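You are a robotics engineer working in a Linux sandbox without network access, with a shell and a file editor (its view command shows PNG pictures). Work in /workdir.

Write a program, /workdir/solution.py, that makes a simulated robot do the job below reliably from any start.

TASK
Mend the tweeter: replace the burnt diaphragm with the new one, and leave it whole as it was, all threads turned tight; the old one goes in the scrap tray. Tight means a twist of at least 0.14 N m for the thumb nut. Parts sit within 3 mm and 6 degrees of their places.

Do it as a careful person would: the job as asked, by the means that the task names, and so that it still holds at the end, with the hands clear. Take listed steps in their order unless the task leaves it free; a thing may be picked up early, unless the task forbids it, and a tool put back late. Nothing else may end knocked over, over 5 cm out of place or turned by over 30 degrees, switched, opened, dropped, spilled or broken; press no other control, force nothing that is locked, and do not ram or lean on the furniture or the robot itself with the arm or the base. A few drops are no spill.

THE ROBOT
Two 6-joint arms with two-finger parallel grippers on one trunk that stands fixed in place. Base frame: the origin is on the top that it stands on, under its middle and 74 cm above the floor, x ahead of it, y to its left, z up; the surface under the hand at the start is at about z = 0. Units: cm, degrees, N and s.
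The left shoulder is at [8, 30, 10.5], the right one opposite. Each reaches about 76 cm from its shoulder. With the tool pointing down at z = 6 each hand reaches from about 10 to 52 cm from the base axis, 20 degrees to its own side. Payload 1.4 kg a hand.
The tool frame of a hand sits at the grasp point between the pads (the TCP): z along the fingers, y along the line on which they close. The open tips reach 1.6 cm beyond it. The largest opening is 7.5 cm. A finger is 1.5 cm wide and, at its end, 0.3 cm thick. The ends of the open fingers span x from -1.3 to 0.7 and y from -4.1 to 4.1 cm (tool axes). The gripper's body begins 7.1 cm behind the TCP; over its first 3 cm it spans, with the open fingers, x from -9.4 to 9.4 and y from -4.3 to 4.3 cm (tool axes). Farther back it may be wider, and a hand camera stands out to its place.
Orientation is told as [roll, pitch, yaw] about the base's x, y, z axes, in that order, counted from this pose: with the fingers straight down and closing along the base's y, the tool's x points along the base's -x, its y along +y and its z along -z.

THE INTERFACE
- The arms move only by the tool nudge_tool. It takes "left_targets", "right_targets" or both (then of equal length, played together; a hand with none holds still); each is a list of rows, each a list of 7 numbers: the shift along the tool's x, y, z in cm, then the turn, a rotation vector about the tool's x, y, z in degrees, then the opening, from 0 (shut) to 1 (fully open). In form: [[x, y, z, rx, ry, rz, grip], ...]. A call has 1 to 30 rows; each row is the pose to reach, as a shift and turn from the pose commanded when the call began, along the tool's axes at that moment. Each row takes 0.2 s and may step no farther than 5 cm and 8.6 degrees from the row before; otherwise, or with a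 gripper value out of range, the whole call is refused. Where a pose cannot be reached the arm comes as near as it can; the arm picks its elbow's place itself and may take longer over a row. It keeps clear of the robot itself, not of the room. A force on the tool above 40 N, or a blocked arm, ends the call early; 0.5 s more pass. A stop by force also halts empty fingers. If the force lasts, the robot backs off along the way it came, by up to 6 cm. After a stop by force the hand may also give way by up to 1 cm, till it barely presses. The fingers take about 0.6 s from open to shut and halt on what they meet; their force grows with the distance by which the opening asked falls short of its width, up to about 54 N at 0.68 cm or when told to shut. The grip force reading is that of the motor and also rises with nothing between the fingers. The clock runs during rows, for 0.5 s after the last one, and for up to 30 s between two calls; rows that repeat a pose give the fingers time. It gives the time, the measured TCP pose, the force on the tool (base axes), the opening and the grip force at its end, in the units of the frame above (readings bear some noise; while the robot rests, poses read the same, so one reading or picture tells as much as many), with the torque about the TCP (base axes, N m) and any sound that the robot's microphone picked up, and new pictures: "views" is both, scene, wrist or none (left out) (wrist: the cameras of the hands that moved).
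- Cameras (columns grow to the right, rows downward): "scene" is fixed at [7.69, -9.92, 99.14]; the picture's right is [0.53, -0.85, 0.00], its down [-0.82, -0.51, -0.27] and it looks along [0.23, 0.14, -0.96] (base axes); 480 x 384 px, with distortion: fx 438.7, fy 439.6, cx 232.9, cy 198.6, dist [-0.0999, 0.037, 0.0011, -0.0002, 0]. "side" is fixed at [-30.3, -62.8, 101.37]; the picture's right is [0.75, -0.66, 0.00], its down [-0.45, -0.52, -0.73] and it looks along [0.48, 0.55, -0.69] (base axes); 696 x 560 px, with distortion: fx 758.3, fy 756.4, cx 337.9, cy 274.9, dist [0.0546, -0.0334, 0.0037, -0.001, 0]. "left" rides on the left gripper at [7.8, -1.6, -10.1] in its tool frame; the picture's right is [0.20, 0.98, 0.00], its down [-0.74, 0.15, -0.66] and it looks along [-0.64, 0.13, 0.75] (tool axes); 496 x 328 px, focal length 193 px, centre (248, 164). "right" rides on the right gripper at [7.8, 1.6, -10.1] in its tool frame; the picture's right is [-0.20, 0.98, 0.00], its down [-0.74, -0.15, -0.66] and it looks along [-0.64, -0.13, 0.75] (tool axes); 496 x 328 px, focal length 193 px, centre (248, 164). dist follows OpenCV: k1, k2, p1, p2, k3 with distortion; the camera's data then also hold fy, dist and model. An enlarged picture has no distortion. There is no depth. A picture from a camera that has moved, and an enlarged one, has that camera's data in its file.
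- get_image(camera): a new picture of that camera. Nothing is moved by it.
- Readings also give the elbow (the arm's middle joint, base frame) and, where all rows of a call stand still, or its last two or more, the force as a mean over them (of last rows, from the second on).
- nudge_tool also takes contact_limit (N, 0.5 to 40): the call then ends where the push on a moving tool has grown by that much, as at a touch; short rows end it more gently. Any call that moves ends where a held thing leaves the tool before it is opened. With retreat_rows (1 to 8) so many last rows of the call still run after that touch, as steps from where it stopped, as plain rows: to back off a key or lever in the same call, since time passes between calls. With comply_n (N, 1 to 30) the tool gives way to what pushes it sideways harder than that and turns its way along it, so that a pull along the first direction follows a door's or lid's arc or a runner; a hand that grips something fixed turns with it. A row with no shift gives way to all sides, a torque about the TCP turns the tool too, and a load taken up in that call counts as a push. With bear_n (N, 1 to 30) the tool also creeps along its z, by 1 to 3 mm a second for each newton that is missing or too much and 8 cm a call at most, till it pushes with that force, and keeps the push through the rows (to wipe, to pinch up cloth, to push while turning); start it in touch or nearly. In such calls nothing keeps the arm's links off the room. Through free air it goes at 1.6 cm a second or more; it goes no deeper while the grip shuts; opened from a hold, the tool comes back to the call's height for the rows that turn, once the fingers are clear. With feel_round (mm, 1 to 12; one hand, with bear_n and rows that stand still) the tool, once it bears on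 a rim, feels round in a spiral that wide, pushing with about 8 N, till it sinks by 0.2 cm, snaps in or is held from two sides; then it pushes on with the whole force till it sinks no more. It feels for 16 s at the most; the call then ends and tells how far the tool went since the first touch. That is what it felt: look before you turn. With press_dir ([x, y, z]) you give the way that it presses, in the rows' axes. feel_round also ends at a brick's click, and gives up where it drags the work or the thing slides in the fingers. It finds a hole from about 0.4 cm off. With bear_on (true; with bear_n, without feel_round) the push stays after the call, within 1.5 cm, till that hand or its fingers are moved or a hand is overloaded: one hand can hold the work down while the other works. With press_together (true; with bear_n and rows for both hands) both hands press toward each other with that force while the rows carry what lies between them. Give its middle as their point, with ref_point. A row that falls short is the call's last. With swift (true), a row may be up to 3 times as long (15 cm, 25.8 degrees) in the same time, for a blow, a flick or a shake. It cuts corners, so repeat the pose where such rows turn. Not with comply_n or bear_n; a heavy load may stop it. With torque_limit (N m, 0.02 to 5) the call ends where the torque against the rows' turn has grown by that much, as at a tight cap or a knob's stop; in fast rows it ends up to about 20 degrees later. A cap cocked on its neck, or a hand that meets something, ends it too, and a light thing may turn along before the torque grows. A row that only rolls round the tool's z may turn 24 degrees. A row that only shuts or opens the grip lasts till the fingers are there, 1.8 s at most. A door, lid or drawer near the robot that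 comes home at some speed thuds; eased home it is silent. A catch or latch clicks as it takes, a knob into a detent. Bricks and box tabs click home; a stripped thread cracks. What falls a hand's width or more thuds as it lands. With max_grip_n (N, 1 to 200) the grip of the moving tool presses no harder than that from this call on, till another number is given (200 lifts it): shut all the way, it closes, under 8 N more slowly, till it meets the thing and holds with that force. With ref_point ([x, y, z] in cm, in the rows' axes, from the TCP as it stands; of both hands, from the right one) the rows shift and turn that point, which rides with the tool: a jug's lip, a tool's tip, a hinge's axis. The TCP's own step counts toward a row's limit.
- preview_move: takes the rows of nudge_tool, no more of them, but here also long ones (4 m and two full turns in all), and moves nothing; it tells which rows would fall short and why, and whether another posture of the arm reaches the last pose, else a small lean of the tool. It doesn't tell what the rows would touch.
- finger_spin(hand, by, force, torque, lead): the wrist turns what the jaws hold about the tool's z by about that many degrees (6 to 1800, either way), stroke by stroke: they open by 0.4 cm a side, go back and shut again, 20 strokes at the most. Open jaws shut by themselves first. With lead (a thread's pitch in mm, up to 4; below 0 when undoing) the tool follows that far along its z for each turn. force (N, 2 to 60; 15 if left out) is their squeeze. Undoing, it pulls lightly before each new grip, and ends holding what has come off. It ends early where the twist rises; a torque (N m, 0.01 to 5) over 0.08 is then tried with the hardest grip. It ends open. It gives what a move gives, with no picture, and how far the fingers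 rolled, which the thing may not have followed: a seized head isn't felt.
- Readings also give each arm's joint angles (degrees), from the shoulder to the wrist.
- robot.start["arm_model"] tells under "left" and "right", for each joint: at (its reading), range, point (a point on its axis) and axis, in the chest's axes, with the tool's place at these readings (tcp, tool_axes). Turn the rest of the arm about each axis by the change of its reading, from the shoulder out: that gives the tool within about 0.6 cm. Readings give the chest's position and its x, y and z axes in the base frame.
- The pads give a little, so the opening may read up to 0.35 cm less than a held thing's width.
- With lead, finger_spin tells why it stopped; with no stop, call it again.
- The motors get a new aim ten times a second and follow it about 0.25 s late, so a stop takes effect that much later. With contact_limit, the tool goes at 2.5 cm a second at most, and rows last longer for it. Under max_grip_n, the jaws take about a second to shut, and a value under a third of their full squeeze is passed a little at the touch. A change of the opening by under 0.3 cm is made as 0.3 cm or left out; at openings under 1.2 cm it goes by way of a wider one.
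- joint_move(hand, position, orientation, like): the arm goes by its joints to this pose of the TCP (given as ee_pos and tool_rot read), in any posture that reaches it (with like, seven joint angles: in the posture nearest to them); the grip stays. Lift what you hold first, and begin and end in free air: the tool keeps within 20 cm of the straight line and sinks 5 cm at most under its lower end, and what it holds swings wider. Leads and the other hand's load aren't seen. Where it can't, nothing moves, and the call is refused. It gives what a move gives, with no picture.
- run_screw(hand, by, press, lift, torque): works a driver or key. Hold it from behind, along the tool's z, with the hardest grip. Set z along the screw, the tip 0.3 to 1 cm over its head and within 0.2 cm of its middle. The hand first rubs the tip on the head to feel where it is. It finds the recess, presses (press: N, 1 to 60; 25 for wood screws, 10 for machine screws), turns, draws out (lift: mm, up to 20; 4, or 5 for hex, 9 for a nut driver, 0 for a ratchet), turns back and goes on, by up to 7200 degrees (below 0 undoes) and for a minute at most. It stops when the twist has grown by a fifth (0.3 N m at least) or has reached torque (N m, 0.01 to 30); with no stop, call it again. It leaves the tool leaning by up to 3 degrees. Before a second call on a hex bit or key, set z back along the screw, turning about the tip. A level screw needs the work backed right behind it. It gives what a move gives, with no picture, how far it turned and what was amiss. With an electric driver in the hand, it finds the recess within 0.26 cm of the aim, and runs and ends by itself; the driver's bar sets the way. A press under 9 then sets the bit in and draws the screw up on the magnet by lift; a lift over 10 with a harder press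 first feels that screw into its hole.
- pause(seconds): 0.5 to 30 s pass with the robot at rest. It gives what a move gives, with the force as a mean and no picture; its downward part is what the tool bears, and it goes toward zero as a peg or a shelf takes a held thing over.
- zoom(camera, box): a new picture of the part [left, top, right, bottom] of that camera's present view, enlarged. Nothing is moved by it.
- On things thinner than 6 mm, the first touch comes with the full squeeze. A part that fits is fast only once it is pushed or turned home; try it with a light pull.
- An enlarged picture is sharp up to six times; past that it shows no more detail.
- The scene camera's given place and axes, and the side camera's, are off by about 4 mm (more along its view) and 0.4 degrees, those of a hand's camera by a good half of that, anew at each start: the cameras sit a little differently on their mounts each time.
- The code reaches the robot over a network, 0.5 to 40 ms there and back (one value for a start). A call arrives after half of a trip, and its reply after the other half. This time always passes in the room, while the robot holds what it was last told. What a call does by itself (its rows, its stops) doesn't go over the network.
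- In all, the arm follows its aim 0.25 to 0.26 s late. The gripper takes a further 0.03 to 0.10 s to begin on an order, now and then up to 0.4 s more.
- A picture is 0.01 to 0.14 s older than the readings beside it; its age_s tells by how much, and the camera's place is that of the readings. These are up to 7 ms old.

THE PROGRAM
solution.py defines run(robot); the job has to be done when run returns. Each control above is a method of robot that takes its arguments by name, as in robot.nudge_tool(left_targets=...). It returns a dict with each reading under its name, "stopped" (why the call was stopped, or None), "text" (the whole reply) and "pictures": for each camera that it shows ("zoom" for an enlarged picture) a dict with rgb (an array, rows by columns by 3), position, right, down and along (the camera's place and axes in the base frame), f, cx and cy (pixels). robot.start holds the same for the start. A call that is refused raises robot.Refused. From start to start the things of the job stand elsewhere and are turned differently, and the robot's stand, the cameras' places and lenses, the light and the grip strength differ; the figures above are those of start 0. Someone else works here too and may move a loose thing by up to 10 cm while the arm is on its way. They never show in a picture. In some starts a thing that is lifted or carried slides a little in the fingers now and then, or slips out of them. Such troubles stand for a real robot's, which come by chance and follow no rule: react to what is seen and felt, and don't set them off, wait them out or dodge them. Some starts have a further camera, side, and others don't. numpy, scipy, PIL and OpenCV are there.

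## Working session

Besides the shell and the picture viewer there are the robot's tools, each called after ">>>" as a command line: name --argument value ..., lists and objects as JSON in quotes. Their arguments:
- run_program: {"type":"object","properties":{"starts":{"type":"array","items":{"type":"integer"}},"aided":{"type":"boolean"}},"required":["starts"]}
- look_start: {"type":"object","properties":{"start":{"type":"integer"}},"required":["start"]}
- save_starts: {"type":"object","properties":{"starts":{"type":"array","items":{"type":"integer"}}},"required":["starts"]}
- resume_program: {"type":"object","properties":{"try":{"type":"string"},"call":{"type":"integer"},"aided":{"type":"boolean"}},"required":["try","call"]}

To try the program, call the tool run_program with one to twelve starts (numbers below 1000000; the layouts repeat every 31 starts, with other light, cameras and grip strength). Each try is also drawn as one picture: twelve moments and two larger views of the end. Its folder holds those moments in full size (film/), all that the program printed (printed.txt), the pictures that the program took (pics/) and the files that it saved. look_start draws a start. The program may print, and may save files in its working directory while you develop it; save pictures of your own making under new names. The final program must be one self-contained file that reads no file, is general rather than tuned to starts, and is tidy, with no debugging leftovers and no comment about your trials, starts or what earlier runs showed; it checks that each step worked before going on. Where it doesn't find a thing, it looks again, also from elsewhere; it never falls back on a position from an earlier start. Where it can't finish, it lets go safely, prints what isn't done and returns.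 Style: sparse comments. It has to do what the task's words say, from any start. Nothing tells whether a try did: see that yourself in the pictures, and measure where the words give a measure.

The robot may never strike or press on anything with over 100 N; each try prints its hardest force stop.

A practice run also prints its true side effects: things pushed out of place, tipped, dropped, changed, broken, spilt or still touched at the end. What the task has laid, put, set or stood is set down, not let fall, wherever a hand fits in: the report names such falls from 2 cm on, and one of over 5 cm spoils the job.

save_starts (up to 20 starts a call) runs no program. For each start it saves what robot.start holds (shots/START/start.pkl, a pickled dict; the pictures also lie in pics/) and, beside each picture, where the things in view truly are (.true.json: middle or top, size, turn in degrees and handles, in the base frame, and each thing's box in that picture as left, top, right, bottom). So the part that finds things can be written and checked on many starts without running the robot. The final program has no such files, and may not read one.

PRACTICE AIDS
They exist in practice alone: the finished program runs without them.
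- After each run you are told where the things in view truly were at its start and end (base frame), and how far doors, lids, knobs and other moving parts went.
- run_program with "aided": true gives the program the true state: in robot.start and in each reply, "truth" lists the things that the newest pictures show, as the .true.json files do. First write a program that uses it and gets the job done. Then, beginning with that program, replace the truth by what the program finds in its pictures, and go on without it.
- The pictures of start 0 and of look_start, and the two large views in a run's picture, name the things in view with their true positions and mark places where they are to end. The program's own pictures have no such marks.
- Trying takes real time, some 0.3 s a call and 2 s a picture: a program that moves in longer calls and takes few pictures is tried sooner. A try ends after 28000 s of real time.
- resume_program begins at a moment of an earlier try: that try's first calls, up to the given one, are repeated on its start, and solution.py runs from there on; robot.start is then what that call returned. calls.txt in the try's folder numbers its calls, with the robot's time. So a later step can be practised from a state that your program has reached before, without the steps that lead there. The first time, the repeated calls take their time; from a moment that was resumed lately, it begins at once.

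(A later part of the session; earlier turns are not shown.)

View /workdir/v/m.png

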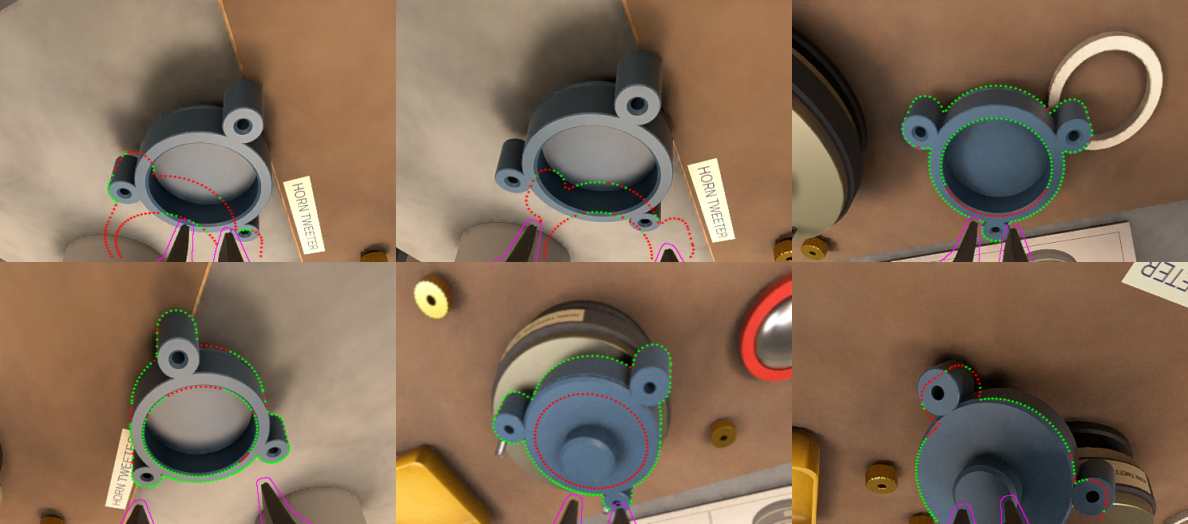

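```bash
cd /workdir; cat > t.py <<'EOF'
exec(open('off.py').read())
from multiprocessing import Pool
def inner_share(view, part, T, reach):
    _, uv, N, own, outer = view.outline(np.array(part.shape), inv(view.pose) @ T)
    inner = own != part.material
    return (round(float(view.edges(uv, N, own, outer, reach)[1][inner].mean()),2) if inner.sum() > 20 else -1)
def one(o):
    f,name,sh=o; v,(_,point)=load(f); part=back_cover() if 'cover' in name else diaphragm(name)
    T,s=v.search(part.shape,part.attitudes(point),part.material,part.pivot)
    M=T@pose((0,0,2.15 if 'cover' in name else .89),turn([180,0,0]))
    M2,s2=v.match(part.shape,[M],part.material,0,[.3,.3,.3,3,3,3],part.pivot,.25)
    return f[5:-9].replace('start',''),name[:3],round(float(s),2),round(tilt_of(T)),round(float(s2),2),inner_share(v,part,M,4),inner_share(v,part,M,6),inner_share(v,part,M2,4)
if __name__=='__main__':
    R=Pool(2).map(one,pickle.load(open('v/finds.pkl','rb'))); pickle.dump(R,open('v/R.pkl','wb'))
    for n in ('bac','new'):
        r=sorted([x for x in R if x[1]==n],key=lambda x:-x[-1]); seen={}
        for x in r:
            k=x[0].split('/')[0]; seen.setdefault(k,[]).append(x)
        for k,xs in list(seen.items())[:11]: print(k,n,len(xs),xs[0][0][-4:],xs[0][2:],xs[-1][2:] if len(xs)>1 else '')
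EOF
OMP_NUM_THREADS=1 timeout 570 python3 t.py
```

```text
022_104 bac 10 s101 (0.97, 0, 0.86, 1.0, 1.0, 1.0) (0.94, 0, 0.83, 0.83, 0.83, 0.84)
027_160 bac 11 s093 (0.99, 0, 0.82, 1.0, 1.0, 1.0) (0.98, 1, 0.81, 0.87, 0.87, 0.88)
027_169 bac 11 s098 (0.91, 1, 0.72, 0.81, 0.81, 0.8) (0.94, 1, 0.71, 0.78, 0.78, 0.78)
022_107 bac 10 s196 (0.6, 23, 0.37, 0.41, 0.53, 0.47) (0.59, 4, 0.53, -1, -1, -1)
023_146 bac 1 s111 (0.91, 0, 0.58, 0.29, 0.37, 0.32) 
027_163 bac 1 s116 (0.99, 10, 0.62, 0.25, 0.38, 0.25) 
027_184 bac 5 s140 (0.59, 53, 0.42, 0.19, 0.2, 0.18) (0.64, 35, 0.4, -1, -1, -1)
022_105 bac 1 s058 (0.99, 1, 0.6, 0.17, 0.31, 0.17) 
027_181 bac 1 s043 (0.98, 0, 0.61, 0.17, 0.28, 0.17) 
027_166 bac 1 s050 (0.98, 1, 0.62, 0.16, 0.25, 0.16) 
023_141 bac 1 s074 (1.0, 71, 0.64, 0.15, 0.29, 0.15) 
023_153 new 4 s118 (1.0, 0, 0.99, 1.0, 1.0, 1.0) (1.0, 1, 0.69, 0.23, 0.32, 0.23)
027_181 new 3 s069 (1.0, 57, 0.68, 0.5, 0.62, 0.49) (1.0, 0, 0.68, 0.21, 0.27, 0.21)
022_100 new 2 s017 (1.0, 1, 0.71, 0.3, 0.41, 0.3) (1.0, 0, 0.67, 0.23, 0.33, 0.23)
023_146 new 2 s083 (1.0, 0, 0.7, 0.3, 0.37, 0.3) (1.0, 1, 0.67, 0.24, 0.35, 0.24)
027_187 new 1 s017 (1.0, 1, 0.71, 0.3, 0.38, 0.3) 
021_61 new 2 s047 (1.0, 1, 0.7, 0.28, 0.33, 0.28) (0.9, 76, 0.53, 0.0, 0.07, 0.06)
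023_147 new 1 s017 (1.0, 1, 0.7, 0.28, 0.33, 0.28) 
026_235 new 1 s017 (1.0, 1, 0.7, 0.28, 0.4, 0.28) 
027_178 new 1 s017 (1.0, 1, 0.7, 0.27, 0.37, 0.27) 
022_115 new 1 s017 (1.0, 0, 0.7, 0.26, 0.38, 0.26) 
023_136 new 1 s017 (0.99, 1, 0.69, 0.23, 0.38, 0.26) 
```

```bash
cd /workdir; cp -r src src_v3; cat > t.py <<'EOF'
from ed import *
sub('b_vis', '''    def from_above(self, z):
''', '''    def shows_inside(self, shape, T, material):
        """Whether the edges of the shape's other materials are where this pose puts them."""
        _, uv, N, own, outer = self.outline(np.array(shape), inv(self.pose) @ T)
        inner = own != material
        return inner.sum() > 20 and self.edges(uv, N, own, outer, 4)[1][inner].mean() > 0.64

    def from_above(self, z):
''')
sub('e_parts', '''def righted(held):
''', '''def upturned(T):
    return tilt_of(T) > 135


def righted(held):
''')
sub('e_parts', "LOW_LEANS = range(-30, 41, 10)\n", "LEANS, LOW_LEANS = (10, 15, 20, 25, 30, 36), range(-30, 41, 10)\nPADS = np.array([0, 0, TIP - 0.45])\n")
sub('e_parts', '''tilts, spins: how it may lie after a fall.
    """

    def __init__(self, name, shape, material, seat, width, spread, force, tips, grip, depth, patch, tilts, spins=(0,)):
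''', '''tilts, spins: how it may lie after a fall.
    ears: frames in which it is taken when it lies upside down.
    """

    def __init__(self, name, shape, material, seat, width, spread, force, tips, grip, depth,
                 patch, tilts, spins=(0,), ears=()):
''')
sub('e_parts', "self.patch, self.tilts, self.spins = patch, tilts, spins\n", "self.patch, self.tilts, self.spins, self.ears = patch, tilts, spins, ears\n        self.flip = pose((0, 0, shape[0][3] + shape[0][4]), turn([180, 0, 0]))\n")
sub('e_parts', '''        if toppled(T):
            R, middle''', '''        if self.ears and upturned(T):
            T = min((T @ ear for ear in self.ears), key=lambda E: abs(wrap(heading_of(E) - yaw)))
            yaw = heading_of(T)
        if toppled(T):
            R, middle''')
sub('e_parts', "R @ [0, 0, TIP - 0.45], R)", "R @ PADS, R)")
sub('e_parts', "np.sin(np.radians(lean))\n", "np.sin(np.radians(abs(lean)))\n")
sub('e_parts', '''- R @ inside, R)
''', '''- R @ inside, R)

    def rolling(self, lean):
        """Tool poses that roll the held part over its edge till it falls upright at the origin."""
        R, track = downward(0, lean), []
        T = self.standing(pose(R=R) @ self.held, BOARD_Z)
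        for _ in range(int(tilt_of(T) / 5)):
            track.append(apply(T @ inv(self.held), PADS))
            foot = min(apply(T, self.points), key=lambda point: point[2])
            T = pose(foot, turn([0, -5, 0])) @ pose(-foot) @ T
        return [pose(point - R @ PADS - T[:3, 3] * [1, 1, 0], R) for point in track[:-5]]
''')
sub('e_parts', '''def back_cover():
''', '''def back_cover():
    ears = [pose(R=turn([0, 0, angle])) @ pose((4.85, 0, 3.6), turn([180, 0, 0])) for angle in (0, 120, 240)]
''')
sub('e_parts', "tilts=(22, 65), spins=(0, 40, -40))", "tilts=(22, 75), spins=(0, 40, -40), ears=ears)")
cut('f_bench', "            if share > 0.55 and not is_other", "    def sight(", '''            if part in (self.cover, self.new) and view.shows_inside(part.shape, T @ part.flip, part.material):
                T = T @ part.flip
            if share > 0.55 and not is_other(apply(T, part.pivot)):
                part.pose = self.examine(self.active, part, T, 0.5)
            if part.pose is not None:
                break
        else:
            raise Trouble(f'the {part.name} is nowhere to be seen')
        off = inv(self.home(part)) @ part.pose
        if part in self.nuts and length(off[:2, 3]) < 0.5 and abs(off[2, 3]) < 1.2 and tilt_of(off) < 20:
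            part.pose, part.mounted = raised(self.home(part), np.clip(off[2, 3], 0, THREAD)), True
        elif length(part.pose[:2, 3] - self.tray[:2, 3]) < 10:
            self.see_tray(self.active, [self.tray])

''')
cut('g_hands', "        middle, screens =", "            slack = arm.slack(G)", '''        middle, others = apply(T, part.pivot), np.array([row for row in self.obstacles(part) if row[2] > 0.35])
        span = np.linspace([0, -part.spread / 2, TIP], [0, part.spread / 2, TIP], 12)
        merits = np.full(len(yaws), -np.inf)
        for k, yaw in enumerate(yaws):
            G = part.grasp(T, yaw, lean)
            if loose and (0.15 < abs(G[:3, 1] @ T[:3, 2]) < 0.98 or apply(G, fingers)[:, 2].min() < lowest + 0.05
                          or distance(apply(G, span), others) < -0.1):
                continue
''')
sub('g_hands', "distance(sightline, screens)", "distance(sightline, others)")
sub('g_hands', '''        plans = []
''', '''        plans, leans = [], LOW_LEANS if toppled(part.pose) else LEANS
        if upturned(part.pose) and part not in self.nuts:
            leans = [lean for lean in leans if lean <= 10]
''')
sub('g_hands', "for lean in LOW_LEANS if toppled(part.pose) else (10, 15, 20, 25, 30, 36):", "for lean in leans:")
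sub('g_hands', "(0.7 if toppled(part.pose) else 0.45)", "(part.width / 2 if toppled(part.pose) else 0.45)")
sub('g_hands', '''    def height(self, arm, T):
''', '''    def rolls(self, arm):
        """Each place at which the held part can be rolled over, with the hand's poses for it."""
        part = arm.load
        empty, laden = self.room(arm.gap), self.room(arm.gap, part)
        tracks = [part.rolling(lean) for lean in (60, 50, 40)]
        for place in self.spots(arm, part, self.obstacles(), (arm.pose @ part.held)[:3, 3]):
            for track, roll in product(tracks, (0, 30, -30, 60, -60, 90, -90)):
                path = [upright(place, arm.bearing(place) + roll) @ G for G in track]
                if laden(path[0], 0) > 0.5 and all(empty(G) > 0.5 and arm.slack(G) > 3 for G in path[::-4]):
                    yield place, path

    def overturn(self, arm):
        """Stand the held part on its edge and roll it over between the fingers."""
        part = arm.load
        place, path = next(self.rolls(arm), [None] * 2)
        if path is None:
            raise Trouble(f'there is no room to turn the {part.name} over')
        log('R roll', part.name, place - self.tweeter[:3, 3], tilt_of(path[0]), tilt_of(path[0] @ part.held), len(path), path[0][:3, 3], path[-1][:3, 3])  #DEV
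        self.hover(arm, path[0], 2.5)
        arm.settle(raised(path[0], 0.7), 0.2, 1.0)
        arm.press(4, 10)
        arm.fingers(0, max_grip_n=6)
        side_shot(self.rig, place + [0, 0, 4], 11, 'roll'); snap(arm.look(), 'roll')  #DEV
        arm.follow(path, bear_n=5, press_dir=arm.down)
        side_shot(self.rig, place + [0, 0, 4], 11, 'roll'); snap(arm.look(), 'roll')  #DEV
        self.let_go(arm, None)
        part.lose(upright(place, heading_of(self.tweeter)))

    def height(self, arm, T):
''')
sub('c_arm', '''        down = [float(k) for k in -self.pose[2, :3]]
        return self.play([np.zeros(6)] * rows, bear_n=force, press_dir=down, **options)
''', '''        return self.play([np.zeros(6)] * rows, bear_n=force, press_dir=self.down, **options)
''')
sub('c_arm', '''    def learn(self, true):
''', '''    @property
    def down(self):
        return [float(k) for k in -self.pose[2, :3]]

    def learn(self, true):
''')
sub('h_job', '''            self.unscrew(part)
        else:
            self.take(part)
        self.park(self.active)
''', '''            self.unscrew(part)
        elif part not in self.nuts and upturned(part.pose):
            return self.overturn(self.take(part))
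        else:
            self.take(part)
        self.park(self.active)
''')
sub('dev', "    job.rig.robot=Counted(robot);", """    for p,q in zip(job.parts,[diaphragm(job.old.name),diaphragm(job.new.name),back_cover()]+[thumb_nut(k) for k in range(3)]):
        for k in ('flip','ears','tilts'): setattr(p,k,getattr(q,k))
    job.rig.robot=Counted(robot);""")
EOF
python3 t.py; ./final.sh; for r in 027_start160 027_start169 022_start104; do ls runs/$r/cp_s_*|sed 's/.*_s_//;s/.pkl//'|sort -n|tr '\n' ' '; echo; done; ./blob.sh runs/027_start160/cp_s_324.pkl; echo "STEPS=3" > exp/n.py; ./mk.sh exp/blob.py exp/short.py exp/n.py
```

```text
1761 lines
unused top []
unused methods []
unused attrs set()
25 31 80 138 198 219 237 246 270 308 324 333 344 348 359 363 376 380 391 395 406 410 421 425 436 440 451 455 466 470 483 487 
25 31 78 126 179 200 225 243 252 287 304 314 325 329 341 345 359 363 376 380 391 395 406 410 421 425 436 440 451 455 466 470 
25 31 75 84 138 194 203 224 239 248 271 311 327 340 351 355 367 371 382 386 397 401 412 416 427 431 446 450 461 465 
```

>>> resume_program --try "027_start160" --call 324

```text
start 160: the program ran to its end; ended at 625 s after 43 calls; force stops 1, the hardest at 52 N; side effects: none; picture: runs/028_start160/film.png
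truly, at the start (base frame, cm): new diaphragm middle [25.9, 20.0, 2.1], turned -116.0 degrees; back cover middle [32.0, 2.5, 8.5], turned -90.0 degrees; thumb nut middle [28.9, -1.5, 9.6], turned -90.0 degrees; thumb nut middle [35.8, 2.5, 9.6], turned -90.0 degrees; thumb nut middle [28.9, 6.5, 9.6], turned -90.0 degrees; scrap tray top [35.2, -19.0, 1.5], turned -93.0 degrees; scrap tray middle [35.2, -19.0, 2.4], turned -93.0 degrees; tweeter magnet middle [31.2, 2.5, 5.6], turned -90.0 degrees; brown job board middle [30.7, 2.5, 1.0], turned -90.0 degrees; tweeter leaflet middle [56.0, 2.5, 13.3], turned -90.0 degrees
truly, at the end (base frame, cm): new diaphragm middle [31.1, 2.4, 7.1], turned -92.0 degrees; back cover middle [40.8, 13.7, 2.9], turned -164.0 degrees; thumb nut middle [21.7, -1.7, 1.8], turned -107.0 degrees; thumb nut middle [41.7, -3.0, 1.8], turned -86.0 degrees; thumb nut middle [22.9, 10.7, 1.8], turned 107.0 degrees; burnt diaphragm middle [35.8, -19.2, 2.5], turned -2.0 degrees; scrap tray top [35.2, -19.1, 1.5], turned -93.0 degrees; valve carton middle [16.2, -90.8, 1.2], turned -10.0 degrees; scrap tray middle [35.2, -19.1, 2.4], turned -93.0 degrees
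Not done: the back cover is not in place; the thumb nut 1 is not tight; the thumb nut 2 is not tight; the thumb nut 3 is not tight
```

```bash
cd /workdir; grep -v patches runs/028_start160/log.txt | sed 's/left_mean force.*//; s/nudge_ //' | sed -n '8,60p' | cut -c1-260 | grep -v "pause" | tail -32; ls runs/028_start160/*.jpg | tail -12
```

```text
[335 578s] R plan back cover left -30 75.00
[336 581s]     . l 2>[0.   0.   0.   0.   0.   0.   0.64]  p [35.91 15.52 11.94] [  1.5  -8.8 -33.7] F [-0.1, -0.1, 0.2] Tz -0.01 gap 4.81 0.00 q 68.00 -6.70  
[336 581s] travel left 21 [35.64 19.5   9.52] 11.68
[337 586s]     . l 20>[   3.5     2.93    1.95   26.95   16.99 -130.3     0.64]  p [34.93 19.76  9.45] [-4.7 29.6 96.1] F [1.4, -0.2, 0.0] Tz -0.02 gap 4.81 0.00 q 51.30 95.70  
[338 586s] R exam back cover 0.93 [-0.17  0.21 -0.21  0.86  2.    0.26] s095_ex
[339 588s]     . l 2>[-1.6   0.25  2.52 -1.57 -1.07 -1.28  0.64] {'contact_limit': 18} p [34.82 19.86  6.69] [-2.5 28.6 97.5] F [0.2, -0.4, 0.4] Tz -0.02 gap 4.81 0.10 q 46.80 96.20  
[340 588s] R exam back cover 0.94 [-0.1  -0.16 -0.01  1.59  1.06 -0.39] s096_ex
[341 589s]     . l 2>[-0.58  0.08  1.4  -1.03 -1.74 -0.15  0.64] {'contact_limit': 18} p [34.85 19.73  5.12] [-1.2 27.3 97.9] F [-0.2, 0.6, 1.1] Tz -0.04 gap 4.81 0.00 q 44.70 96.90  
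[342 589s] R exam back cover 0.89 [-0.02 -0.    0.05  0.76  0.49 -0.2 ] s097_ex
[342 589s] R took back cover [ 0.    0.07 -0.2  -1.23 -0.35  0.34]
[343 591s]     . l 2>[0. 0. 0. 0. 0. 0. 0.] {'max_grip_n': 45} p [34.85 19.74  5.09] [-1.  27.1 97.9] F [1.2, 0.2, 0.1] Tz 0.00 gap 1.81 43.40 q 44.90 96.90  
[344 592s]     . l 3>[ 0.68 -0.02 -1.34  0.    0.    0.    0.  ]  p [34.72 19.84  6.28] [-0.9 26.4 98.1] F [0.7, -0.2, -2.4] Tz -0.01 gap 1.81 42.10 q 48.40 97.00  
[345 592s] R inhand back cover 0.44 [-0.04 -0.03 -0.34 -3.15 -5.79  1.1 ] s098_held
[346 592s] R inhand back cover 0.38 [-0.62  0.46  0.04  0.26  0.29 -2.41] s099_held
[346 592s] R roll back cover [ 6.69 11.93  0.  ] 120.00 88.96 12 [41.38 11.96 10.33] [34.88 15.26  7.02]
[346 592s] travel left 41 [41.38 11.96 12.83] 18.19
[347 599s]     . l 28>[  8.73  -3.36  -5.93  25.38 -26.42  99.1    0.  ]  p [38.41 15.31 15.43] [-26.4 -33.8  12.6] F [1.5, 0.5, -0.5] Tz 0.00 gap 1.70 37.70 q 33.30 25.20  
[348 602s]     . l 12>[ -0.27  -0.92   4.45   1.22 -16.82  37.2    0.  ]  p [41.07 13.05 12.5 ] [  9.  -57.1 -36.6] F [-0.1, 0.1, -1.0] Tz 0.00 gap 1.70 37.90 q 1.70 -5.40  
[349 603s]     . l 1>[ 1.15 -0.02  1.2   0.31 -1.41  0.79  0.  ] {'contact_limit': 18} p [41.48 12.91 10.83] [ 10.3 -58.3 -38.4] F [-0.2, -0.5, -0.6] Tz 0.06 gap 1.70 37.50 q -4.90 -6.30  
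[350 606s]     . l 10>[0. 0. 0. 0. 0. 0. 0.] {'bear_n': 4, 'press_dir': [0.8655639221568469, -0.0006382292779735205, 0.5007980524361536]} p [41.86 12.87  9.82] [ 10.5 -59.6 -38.7] F [-3.0, 0.3, 3.4] Tz 0.01 gap 1.70 37.20 q -10.00 -6.40  
[351 606s]     . l 2>[0. 0. 0. 0. 0. 0. 0.] {'max_grip_n': 6} p [41.91 12.85  9.84] [ 10.5 -60.1 -38.8] F [-1.2, -0.3, 1.2] Tz 0.05 gap 1.74 7.30 q -10.80 -6.40  
[355 610s]     . l 11>[ 6.45 -0.65 -4.69  0.    0.   -0.01  0.  ] {'bear_n': 5, 'press_dir': [0.8801404943415827, 0.0042948652592278294, 0.4746938638244213]} p [36.24 15.91  5.01] [ 10.2 -61.5 -38.8] F [-0.4, 0.9, 5.1] Tz -0.14 gap 1.74 8.00 q -23.90 -6.70 sto
[360 612s]     . l 2>[0.   0.   0.   0.   0.   0.   0.64]  p [36.13 15.99  5.07] [ 10.4 -61.3 -39.1] F [0.6, 0.1, 1.3] Tz -0.03 gap 4.85 0.20 q -23.30 -6.80  
[361 613s]     . l 2>[-2.19  0.22 -1.18  0.    0.    0.    0.64]  p [36.15 16.01  7.47] [ 10.7 -61.4 -39.3] F [-0.2, -0.8, -3.0] Tz 0.02 gap 4.85 0.10 q -14.90 -6.90  stops so far: 1, the hardest at 52 N
[362 614s] R checkpoint s 362
[362 614s] travel left 12 [37.18 14.17 11.73] 11.73
[363 617s]     . l 11>[-4.49  0.22 -0.99  5.03 52.78  0.35  0.64]  p [37.16 15.28 12.01] [  1.4  -8.9 -33.2] F [-0.1, -0.1, 0.6] Tz 0.02 gap 4.85 0.10 q 68.80 -6.70  
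[364 617s] R find back cover 0.99 [41.17 13.6   3.02] 0.44 s106_find
[365 617s] R exam back cover 0.97 [-0.01  0.01  0.05 -0.12  0.67 -0.01] s107_ex
[366 620s] R checkpoint s 366
[366 620s] travel left 22 [21.99 57.7  15.  ] 15.00
[367 625s]     . l 21>[ 35.45  27.22  -8.13 -17.51  -1.45 -85.34   0.64]  p [21.45 57.76 15.23] [  2.2 -13.8  53.8] F [0.5, -0.3, 0.2] Tz 0.03 gap 4.85 0.10 q 68.90 -5.70  
runs/028_start160/s096_ex.jpg
runs/028_start160/s097_ex.jpg
runs/028_start160/s098_held.jpg
runs/028_start160/s099_held.jpg
runs/028_start160/s100_rollscene.jpg
runs/028_start160/s101_rollside.jpg
runs/028_start160/s102_roll.jpg
runs/028_start160/s103_rollscene.jpg
runs/028_start160/s104_rollside.jpg
runs/028_start160/s105_roll.jpg
runs/028_start160/s106_find.jpg
runs/028_start160/s107_ex.jpg
```

```bash
cd /workdir; grep "^\[355 " runs/028_start160/log.txt | sed 's/.*q -23.90//' | cut -c1-500; python3 pk.py 4 330 028_160:97,98,101,102,103,104,105,106
```

```text
 -6.70 stopped in row 11 (left hand): the force on the tool passed its limit at 52 N (the readings are from after the stop); the commanded pose is now the measured one stops so far: 1, the hardest at 52 N | stopped in row 11 (left hand): the force on the tool passed its limit at 52 N (the readings are from after the stop); the commanded pose is now the measured one
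```

View /workdir/v/a.jpg

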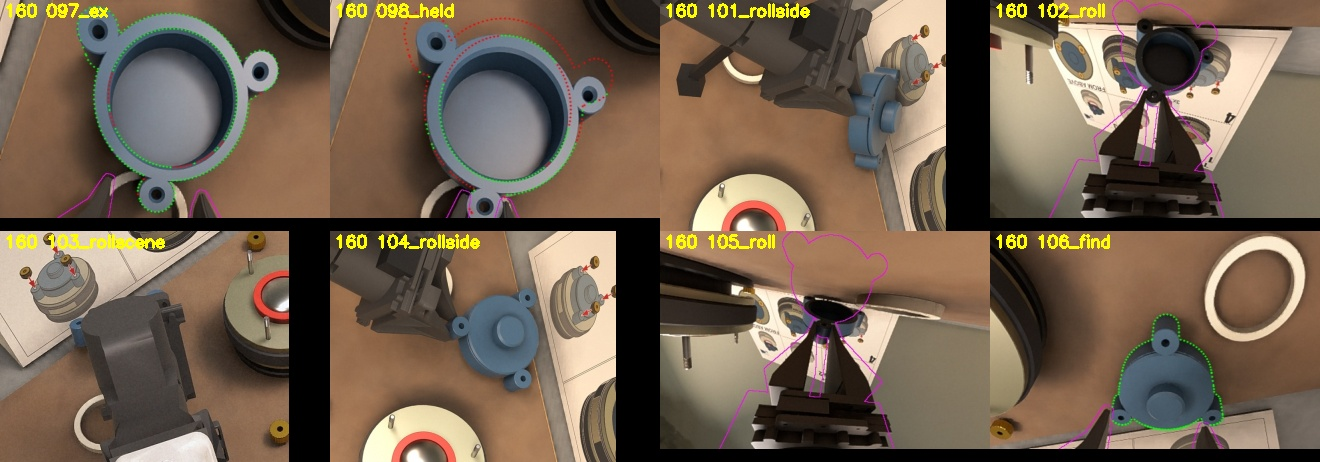

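```bash
cd /workdir; cat > t.py <<'EOF'
from ed import *
sub('g_hands', "arm.follow(path, bear_n=5, press_dir=arm.down)", "arm.follow([raised(path[0], 0.3), *path], contact_limit=15)")
sub('g_hands', "all(empty(G) > 0.5 and arm.slack(G) > 3 for G in path[::-4])", "all(empty(G) > 1.2 and arm.slack(G) > 3 for G in path[::-4])")
sub('e_parts', "track[:-5]", "track[:-7]")
sub('c_arm', '''        return self.play([np.zeros(6)] * rows, bear_n=force, press_dir=self.down, **options)
''','''        down = [float(k) for k in -self.pose[2, :3]]
        return self.play([np.zeros(6)] * rows, bear_n=force, press_dir=down, **options)
''')
sub('c_arm', '''    @property
    def down(self):
        return [float(k) for k in -self.pose[2, :3]]

''', '')
EOF
python3 t.py; ./blob.sh runs/023_start153/cp_s_397.pkl; echo "STEPS=4" > exp/n.py; ./mk.sh exp/blob.py exp/short.py exp/n.py; cat > sh.sh <<'EOF'
#!/bin/bash
# compact log of a resumed run: sh.sh 029_153 [pattern-from]
grep -v "patches\|pause\|checkpoint" runs/${1/_/_start}/log.txt | sed 's/[a-z]*_mean force.*//; s/nudge_ //; s/[0-9]*>\[[^]]*\]//; s/, .press_dir[^}]*//; s/ Tz [-0-9.]*//; s/ q [-0-9.]* [-0-9.]*//; s/  */ /g' | sed -n "/${2:-R plan}/,\$p" | cut -c1-${3:-170}
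EOF
chmod +x sh.sh
```

```text
(no output)
```

>>> resume_program --try "023_start153" --call 397

```text
start 153: the program ran to its end; ended at 764 s after 55 calls; force stops 0; side effects: none; picture: runs/029_start153/film.png
truly, at the start (base frame, cm): new diaphragm middle [44.9, 6.9, 2.1], turned 38.0 degrees; back cover middle [37.0, -7.5, 8.5], turned -90.0 degrees; thumb nut middle [33.9, -11.5, 9.6], turned -90.0 degrees; thumb nut middle [40.8, -7.5, 9.6], turned -90.0 degrees; thumb nut middle [33.9, -3.5, 9.6], turned -90.0 degrees; scrap tray top [40.2, -29.0, 1.5], turned -93.0 degrees; scrap tray middle [40.2, -29.0, 2.4], turned -93.0 degrees; tweeter magnet middle [36.2, -7.5, 5.6], turned -90.0 degrees; brown job board middle [35.7, -7.5, 1.0], turned -90.0 degrees; tweeter leaflet middle [62.7, -10.5, 13.3], turned -90.0 degrees
truly, at the end (base frame, cm): new diaphragm middle [50.7, 2.6, 1.7], turned 121.0 degrees; back cover middle [28.0, -16.7, 2.9], turned -95.0 degrees; thumb nut middle [28.0, -3.9, 2.0], turned -44.0 degrees; thumb nut middle [43.8, -12.5, 1.8], turned -69.0 degrees; thumb nut middle [25.1, 12.1, 1.8], turned 4.0 degrees; burnt diaphragm middle [41.0, -29.0, 2.5], turned -12.0 degrees; scrap tray top [40.2, -29.0, 1.5], turned -93.0 degrees; scrap tray middle [40.2, -29.0, 2.4], turned -93.0 degrees
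no hand could take the new diaphragm where it lay
Not done: the new diaphragm is not in place; the back cover is not in place; the thumb nut 1 is not tight; the thumb nut 2 is not tight; the thumb nut 3 is not tight
```

```bash
cd /workdir; ./sh.sh 029_153 | head -40; ls runs/029_start153/*.jpg | sed 's/.*\///' | tail -14 | tr '\n' ' '
```

```text
[408 698s] R plan new diaphragm left -10 90.00
[409 701s] . l p [41.78 1.8 11.1 ] [ -0.9 -11.4 -35. ] F [2.9, -1.7, 0.8] gap 6.86 0.00 
[409 701s] travel left 16 [43.19 1.04 7.85] 10.91
[410 704s] . l p [43.69 0.62 8.2 ] [-3.9 10.1 53.8] F [-3.1, 1.7, -0.8] gap 6.86 0.00 
[411 704s] R exam new diaphragm 0.98 [ 0.09 0.16 -0.19 -1.99 -0.24 0.14] s120_ex
[412 706s] . l {'contact_limit': 18} p [43.73 0.89 4.96] [-1. 10.7 54.7] F [1.2, -0.8, 1.2] gap 6.86 0.00 
[413 706s] R exam new diaphragm 1.00 [-0.07 -0.06 0.1 0.8 0. -0.04] s121_ex
[414 708s] . l {'contact_limit': 18} p [43.6 0.73 3.51] [-0.5 10.5 54.7] F [-1.7, 0.9, 0.5] gap 6.86 0.20 
[415 708s] R exam new diaphragm 0.98 [-0.17 -0.19 -0.05 0.44 0.17 0.15] s122_ex
[416 708s] . l {'contact_limit': 18} p [43.53 0.7 3.26] [-0.7 10.7 54.6] F [4.5, -1.8, 0.2] gap 6.86 0.20 
[417 709s] . l {'contact_limit': 18} p [43.48 0.46 3.37] [-0.8 10.3 54.5] F [0.7, 1.0, -0.6] gap 6.86 0.00 
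[418 710s] . l {'contact_limit': 18} p [43.51 0.56 3.41] [-0.8 10.3 54.6] F [3.3, -1.0, -0.1] gap 6.86 0.10 
[419 710s] R exam new diaphragm 0.98 [ 0.08 0.08 0.05 0.34 -0.3 -0.03] s123_ex
[419 710s] R took new diaphragm [-0.1 -0.07 -0.12 0.13 -0.07 -0. ]
[420 712s] . l {'max_grip_n': 20} p [43.55 0.61 3.57] [-1.1 10.3 54.6] F [1.5, -0.9, 0.1] gap 5.70 16.70 
[421 713s] . l p [43.5 0.55 5.17] [-1.3 10.3 54.5] F [1.6, 0.5, 0.1] gap 5.70 16.40 
[422 713s] R inhand new diaphragm 0.99 [ 0.05 0.06 0.01 -0.67 0.19 0. ] s124_held
[422 713s] R roll new diaphragm [8.7 8.45 0. ] 140.00 130.81 19 [46.56 -3.19 4.39] [44.96 0.56 3.95]
[422 713s] travel left 25 [46.56 -3.19 6.89] 9.39
[423 719s] . l p [46.66 -3.53 7.32] [ -2.7 -40.6 -63. ] F [-2.7, 1.3, 1.1] gap 5.70 15.90 
[424 721s] . l {'contact_limit': 18} p [46.49 -3.5 5.58] [ -2. -41.2 -63.7] F [-5.2, 2.8, -0.7] gap 5.70 16.60 
[425 724s] . l {'bear_n': 4} p [46.82 -3.92 4.35] [ -1.5 -42.8 -64.1] F [-2.2, 0.9, 3.1] gap 5.70 16.40 
[426 725s] . l {'max_grip_n': 6} p [46.83 -3.96 4.32] [ -1.4 -42.9 -64.2] F [-0.6, -0.9, 1.7] gap 5.72 7.20 
[430 729s] . l {'contact_limit': 15} p [45.28 -0.42 3.41] [ -1.9 -43.2 -64.1] F [1.9, -2.4, 2.3] gap 5.72 6.30 
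[434 730s] . l p [45.02 -0.03 3.13] [ -2.1 -42.1 -63.5] F [-2.0, 0.5, -0.1] gap 6.91 0.00 
[435 731s] . l p [44.95 -0.05 5.36] [ -2.2 -41.7 -63.5] F [-0.3, -0.6, -1.5] gap 6.91 0.10 
[436 732s] travel left 10 [42.99 2.32 10.69] 10.69
[437 735s] . l p [43. 1.84 11.19] [ -1.2 -16.5 -34. ] F [-4.1, 3.0, -2.0] gap 6.91 0.10 
[438 735s] R find new diaphragm 0.92 [45.39 -1.19 2.42] 0.48 s131_find
[439 735s] R exam new diaphragm 1.00 [-0.05 0.03 0.04 0.37 0.38 -0.12] s132_ex
[440 736s] R push new diaphragm left [5.61 4.95 3.31] [5.95 3.44 0. ]
[441 744s] . l {'max_grip_n': 10} p [42.92 1.91 11.14] [ -0.9 -16. -33.8] F [-1.5, 0.0, -1.1] gap 0.04 0.10 
[441 744s] travel left 8 [41.65 -2.5 7.81] 10.91
[442 746s] . l p [41.88 -2.62 8.11] [ -1.4 -26.2 -56.6] F [3.0, -3.3, 0.3] gap 0.04 0.00 
[443 746s] R sight left 0.83 [ 0.13 0.15 0.03 0.52 -0.12 0.11] s133_tw
[444 748s] . l {'contact_limit': 18} p [41.49 -3.19 3.93] [ -1.7 -26.7 -57.1] F [0.3, 0.7, 1.2] gap 0.04 0.00 
[445 749s] . l {'contact_limit': 18} p [41.57 -3.06 3.56] [ -1.8 -26.7 -56.9] F [0.8, -0.5, 0.4] gap 0.04 0.10 
[446 752s] . l {'contact_limit': 10} p [47.49 0.34 3.5 ] [ -2.1 -26.7 -56.8] F [-4.1, 1.6, -0.9] gap 0.04 0.00 
[447 753s] . l p [47.13 0.14 3.36] [ -2. -26.6 -57. ] F [3.7, -1.2, 0.1] gap 0.04 0.10 
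[447 753s] R TROUBLE no hand could take the new diaphragm where it lay
s120_ex.jpg s121_ex.jpg s122_ex.jpg s123_ex.jpg s124_held.jpg s125_rollscene.jpg s126_rollside.jpg s127_roll.jpg s128_rollscene.jpg s129_rollside.jpg s130_roll.jpg s131_find.jpg s132_ex.jpg s133_tw.jpg 
```

```bash
cd /workdir; python3 pk.py 3 330 029_153:125,126,127,129,130,131
```

```text
(no output)
```

View /workdir/v/a.jpg

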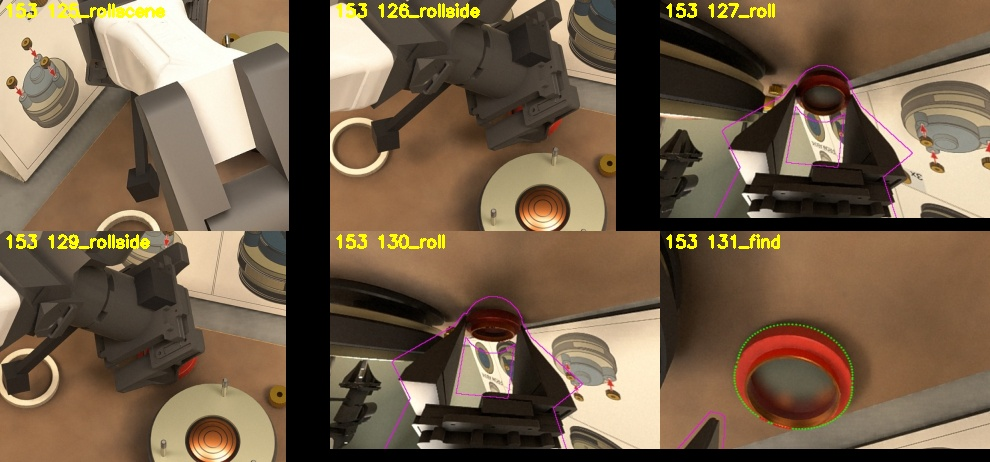

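```bash
cd /workdir; ls runs/029_start153/cp*; cat > t.py <<'EOF'
exec(open('off.py').read())
def inner_share(view, part, T, reach):
    _, uv, N, own, outer = view.outline(np.array(part.shape), inv(view.pose) @ T)
    inner = own != part.material
    return (round(float(view.edges(uv, N, own, outer, reach)[1][inner].mean()),2) if inner.sum() > 20 else -1)
v,(name,point)=load('runs/029_start153/s131_find.pkl'); part=diaphragm(name)
T,s=v.search(part.shape,part.attitudes(point),part.material,part.pivot); M=T@part.flip
print(s,tilt_of(T),inner_share(v,part,M,4))
M2,s2=v.match(part.shape,[M],part.material,0,[.3,.3,.3,3,3,3],part.pivot,.25); print(s2,tilt_of(M2),inner_share(v,part,M2,4),between(M,M2))
f=sorted(glob.glob('runs/029_start153/cp_s_*.pkl'))[-1]; job=Unpick(open(f,'rb')).load()[0]; print(f,job.far_edge,job.new.pose)
p=job.new
for arm in job.arms:
    yaws=arm.bearing(p.pose[:3,3])+ROLLS
    room=job.room(p.spread,skip=p,level=p.pose[2,3]+.1)
    for lean in (10,20,30):
        print(arm.side,lean,[(round(arm.slack(p.grasp(p.pose,y,lean))),round(room(p.grasp(p.pose,y,lean)),1)) for y in yaws[::3]],job.merits(arm,p,p.pose,yaws,lean).max())
print(p.points[:,2].min(),apply(p.pose,p.points)[:,2].min())
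EOF
python3 t.py | sed 's/np.float64//g'
```

```text
runs/029_start153/cp_s_399.pkl
runs/029_start153/cp_s_408.pkl
runs/029_start153/cp_s_436.pkl
runs/029_start153/cp_s_440.pkl
runs/029_start153/cp_s_450.pkl
0.9224137931034483 0.476996366926795 1.0
0.9770992366412213 179.25163902392413 1.0 [-0.    0.    0.    0.21  0.19 -0.  ]
runs/029_start153/cp_s_450.pkl 49.25 NoneTraceback (most recent call last):
  File "/workdir/t.py", line 13, in <module>
    yaws=arm.bearing(p.pose[:3,3])+ROLLS
                     ~~~~~~^^^^^^
TypeError: 'NoneType' object is not subscriptable
```

```bash
cd /workdir; cat > t.py <<'EOF'
from ed import *
sub('g_hands', '''        plans, leans = [], LOW_LEANS if toppled(part.pose) else LEANS
        if upturned(part.pose) and part not in self.nuts:
            leans = [lean for lean in leans if lean <= 10]
''', '''        plans = []
''')
sub('g_hands', "for lean in leans:", "for lean in LOW_LEANS if toppled(part.pose) else LEANS:")
sub('g_hands', "merit = merits.max() - (lean / (40 if toppled(part.pose) else 18)) ** 2\n", "merit = merits.max() - (lean / (40 if toppled(part.pose) else 18)) ** 2 - upturned(part.pose) * lean / 4\n")
sub('g_hands', '''        for place in self.spots(arm, part, self.obstacles(), (arm.pose @ part.held)[:3, 3]):
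            for track, roll''', '''        handy = np.r_[arm.chain.foot, 0] + turn([0, 0, arm.bearing(arm.pose[:3, 3])]) @ [32, 0, 0]
        for place in self.spots(arm, part, self.obstacles(), handy):
            for track, roll''')
cut('e_parts', "        R, track = downward(0, lean), []", "\n\ndef thumb_nut", '''        T, track = self.standing(pose(R=downward(0, lean)) @ self.held, BOARD_Z), []
        for step in range(int(tilt_of(T) / 5)):
            track.append(pose(apply(T @ inv(self.held), PADS), downward(0, lean - step)) @ pose(-PADS))
            foot = min(apply(T, self.points), key=lambda point: point[2])
            T = pose(foot, turn([0, -5, 0])) @ pose(-foot) @ T
        return [moved(G, -T[:3, 3] * [1, 1, 0]) for G in track[:-7]]
''')
sub('f_bench', '''            log('R find', part.name, share, apply(T, part.pivot), tilt_of(T), snap(view, 'find', part.name, point))  #DEV
''','')
sub('f_bench', '''                T = T @ part.flip
''','''                T = T @ part.flip
            log('R find', part.name, share, apply(T, part.pivot), tilt_of(T), snap(view, 'find', part.name, point))  #DEV
''')
EOF
python3 t.py; ./final.sh; echo "STEPS=6" > exp/n.py; ./mk.sh exp/blob.py exp/short.py exp/n.py
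```

```text
1756 lines
unused top []
unused methods []
unused attrs set()
```

>>> resume_program --try "023_start153" --call 397

```text
start 153: the program ran to its end; ended at 934 s after 194 calls; force stops 0; side effects: none; picture: runs/030_start153/film.png
truly, at the start (base frame, cm): new diaphragm middle [44.9, 6.9, 2.1], turned 38.0 degrees; back cover middle [37.0, -7.5, 8.5], turned -90.0 degrees; thumb nut middle [33.9, -11.5, 9.6], turned -90.0 degrees; thumb nut middle [40.8, -7.5, 9.6], turned -90.0 degrees; thumb nut middle [33.9, -3.5, 9.6], turned -90.0 degrees; scrap tray top [40.2, -29.0, 1.5], turned -93.0 degrees; scrap tray middle [40.2, -29.0, 2.4], turned -93.0 degrees; tweeter magnet middle [36.2, -7.5, 5.6], turned -90.0 degrees; brown job board middle [35.7, -7.5, 1.0], turned -90.0 degrees; tweeter leaflet middle [62.7, -10.5, 13.3], turned -90.0 degrees
truly, at the end (base frame, cm): new diaphragm middle [30.0, 2.0, 2.1], turned 91.0 degrees; back cover middle [28.0, -16.7, 2.9], turned -95.0 degrees; thumb nut middle [28.0, -3.9, 2.0], turned -44.0 degrees; thumb nut middle [43.8, -12.5, 1.8], turned -69.0 degrees; thumb nut middle [25.1, 12.1, 1.8], turned 4.0 degrees; burnt diaphragm middle [41.0, -28.9, 2.5], turned -12.0 degrees; scrap tray top [40.2, -29.0, 1.5], turned -93.0 degrees; scrap tray middle [40.2, -29.0, 2.4], turned -93.0 degrees
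the new diaphragm does not enter its seat
Not done: the new diaphragm is not in place; the back cover is not in place; the thumb nut 1 is not tight; the thumb nut 2 is not tight; the thumb nut 3 is not tight
```

```bash
cd /workdir; ./sh.sh 030_153 | grep -E "R (plan|roll|find|TROUBLE|took|enter)|contact_limit': 15|bear_n" | head -24; ls runs/030_start153/*.jpg | sed 's/.*\///' | grep -E "roll|find" | tr '\n' ' '
```

```text
[408 698s] R plan new diaphragm left -10 90.00
[418 712s] R took new diaphragm [ 0.03 0.18 -0.1 0.03 -0.02 0.13]
[421 716s] R roll new diaphragm [-5.05 17.2 0. ] 130.00 120.64 17 [32.49 5.93 4.71] [31.15 9.44 4.17]
[424 726s] . l {'bear_n': 4} p [32.67 5.1 4.76] [ -2.1 -52.9 -66.3] F [-0.6, 0.6, 3.3] gap 5.70 16.30 
[429 731s] . l {'contact_limit': 15} p [31.21 8.52 3.58] [ -1.5 -36.8 -66.4] F [-1.8, 1.6, 1.8] gap 5.70 6.30 
[437 737s] R find new diaphragm 1.00 [31.35 8.15 1.72] 179.71 s130_find
[439 738s] R plan new diaphragm left -30 67.50
[448 752s] R took new diaphragm [ 0.05 0.02 -0.08 -0.02 0.14 0.16]
[451 755s] R roll new diaphragm [-5.05 17.2 0. ] 130.00 100.60 13 [33.5 7.75 4.78] [31.38 9.47 4.16]
[454 766s] . l {'bear_n': 4} p [34.05 6.82 5.05] [ -4.3 -52.8 -34.3] F [0.7, -0.3, 3.2] gap 5.72 16.50 
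[459 770s] . l {'contact_limit': 15} p [32.88 7.78 4.85] [ -3.5 -44.1 -35.1] F [1.7, -1.4, 5.4] gap 5.74 7.90 
[467 775s] R find new diaphragm 0.97 [34.46 6.79 3.04] 8.79 s142_find
[469 777s] R plan new diaphragm right 10 -7.50
[485 802s] R took new diaphragm [ 0.03 -0.1 -0.03 1.91 -0.54 0.1 ]
[510 824s] R enter new diaphragm [ 0.09 -0.02 -0.21 -1.05 -0.07 0.21] [1.8 0.7 7. ]
[530 836s] R enter new diaphragm [ 0.03 -0.13 -0.2 -0.26 0.07 -0.36] [3.1 1.7 7.6]
[531 852s] . r {'bear_n': 6} p [36.11 -7.91 9.16] [-2.4 -6.4 -1.2] F [2.7, 2.7, 12.1] gap 5.57 16.30 
[550 862s] R enter new diaphragm [-0.05 -0.07 -0.19 -1.41 0.53 -0.08] [1.2 0.8 5.1]
[551 879s] . r {'bear_n': 6} p [36.06 -7.81 9.16] [-3.1 -6.4 -1.1] F [-0.5, 1.4, 7.3] gap 5.57 16.30 
[573 890s] R enter new diaphragm [ 0.09 0.05 -0.2 -0.63 0.27 -0.16] [2.5 1.1 4. ]
[574 907s] . r {'bear_n': 6} p [36.18 -7.7 9.15] [-2.8 -6.7 -1.1] F [-0.4, 1.4, 9.4] gap 5.57 15.90 
[577 908s] R TROUBLE the new diaphragm does not enter its seat
[584 919s] . r {'bear_n': 3} p [30.13 1.23 3.71] [ 0. -8.2 89.3] F [0.0, 0.6, 0.1] gap 5.57 16.60 
[585 922s] . r {'bear_n': 4} p [30.09 1.22 3.29] [-0.1 -8.2 89.5] F [1.8, 1.8, 6.8] gap 5.57 15.80 
s118_find.jpg s124_rollscene.jpg s125_rollside.jpg s126_roll.jpg s127_rollscene.jpg s128_rollside.jpg s129_roll.jpg s130_find.jpg s136_rollscene.jpg s137_rollside.jpg s138_roll.jpg s139_rollscene.jpg s140_rollside.jpg s141_roll.jpg s142_find.jpg 
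```

```bash
cd /workdir; python3 pk.py 4 330 030_153:126,129,137,138,140,141,142,144; grep "^\[459 " runs/030_start153/log.txt | cut -c1-420
```

```text
[459 770s]     . nudge_ l 13>[ 2.41  0.1  -1.53 -0.57 11.99 -0.14  0.  ] {'contact_limit': 15} p [32.88  7.78  4.85] [ -3.5 -44.1 -35.1] F [1.7, -1.4, 5.4] Tz 0.01 gap 5.74 7.90 q 4.60 2.70  
```

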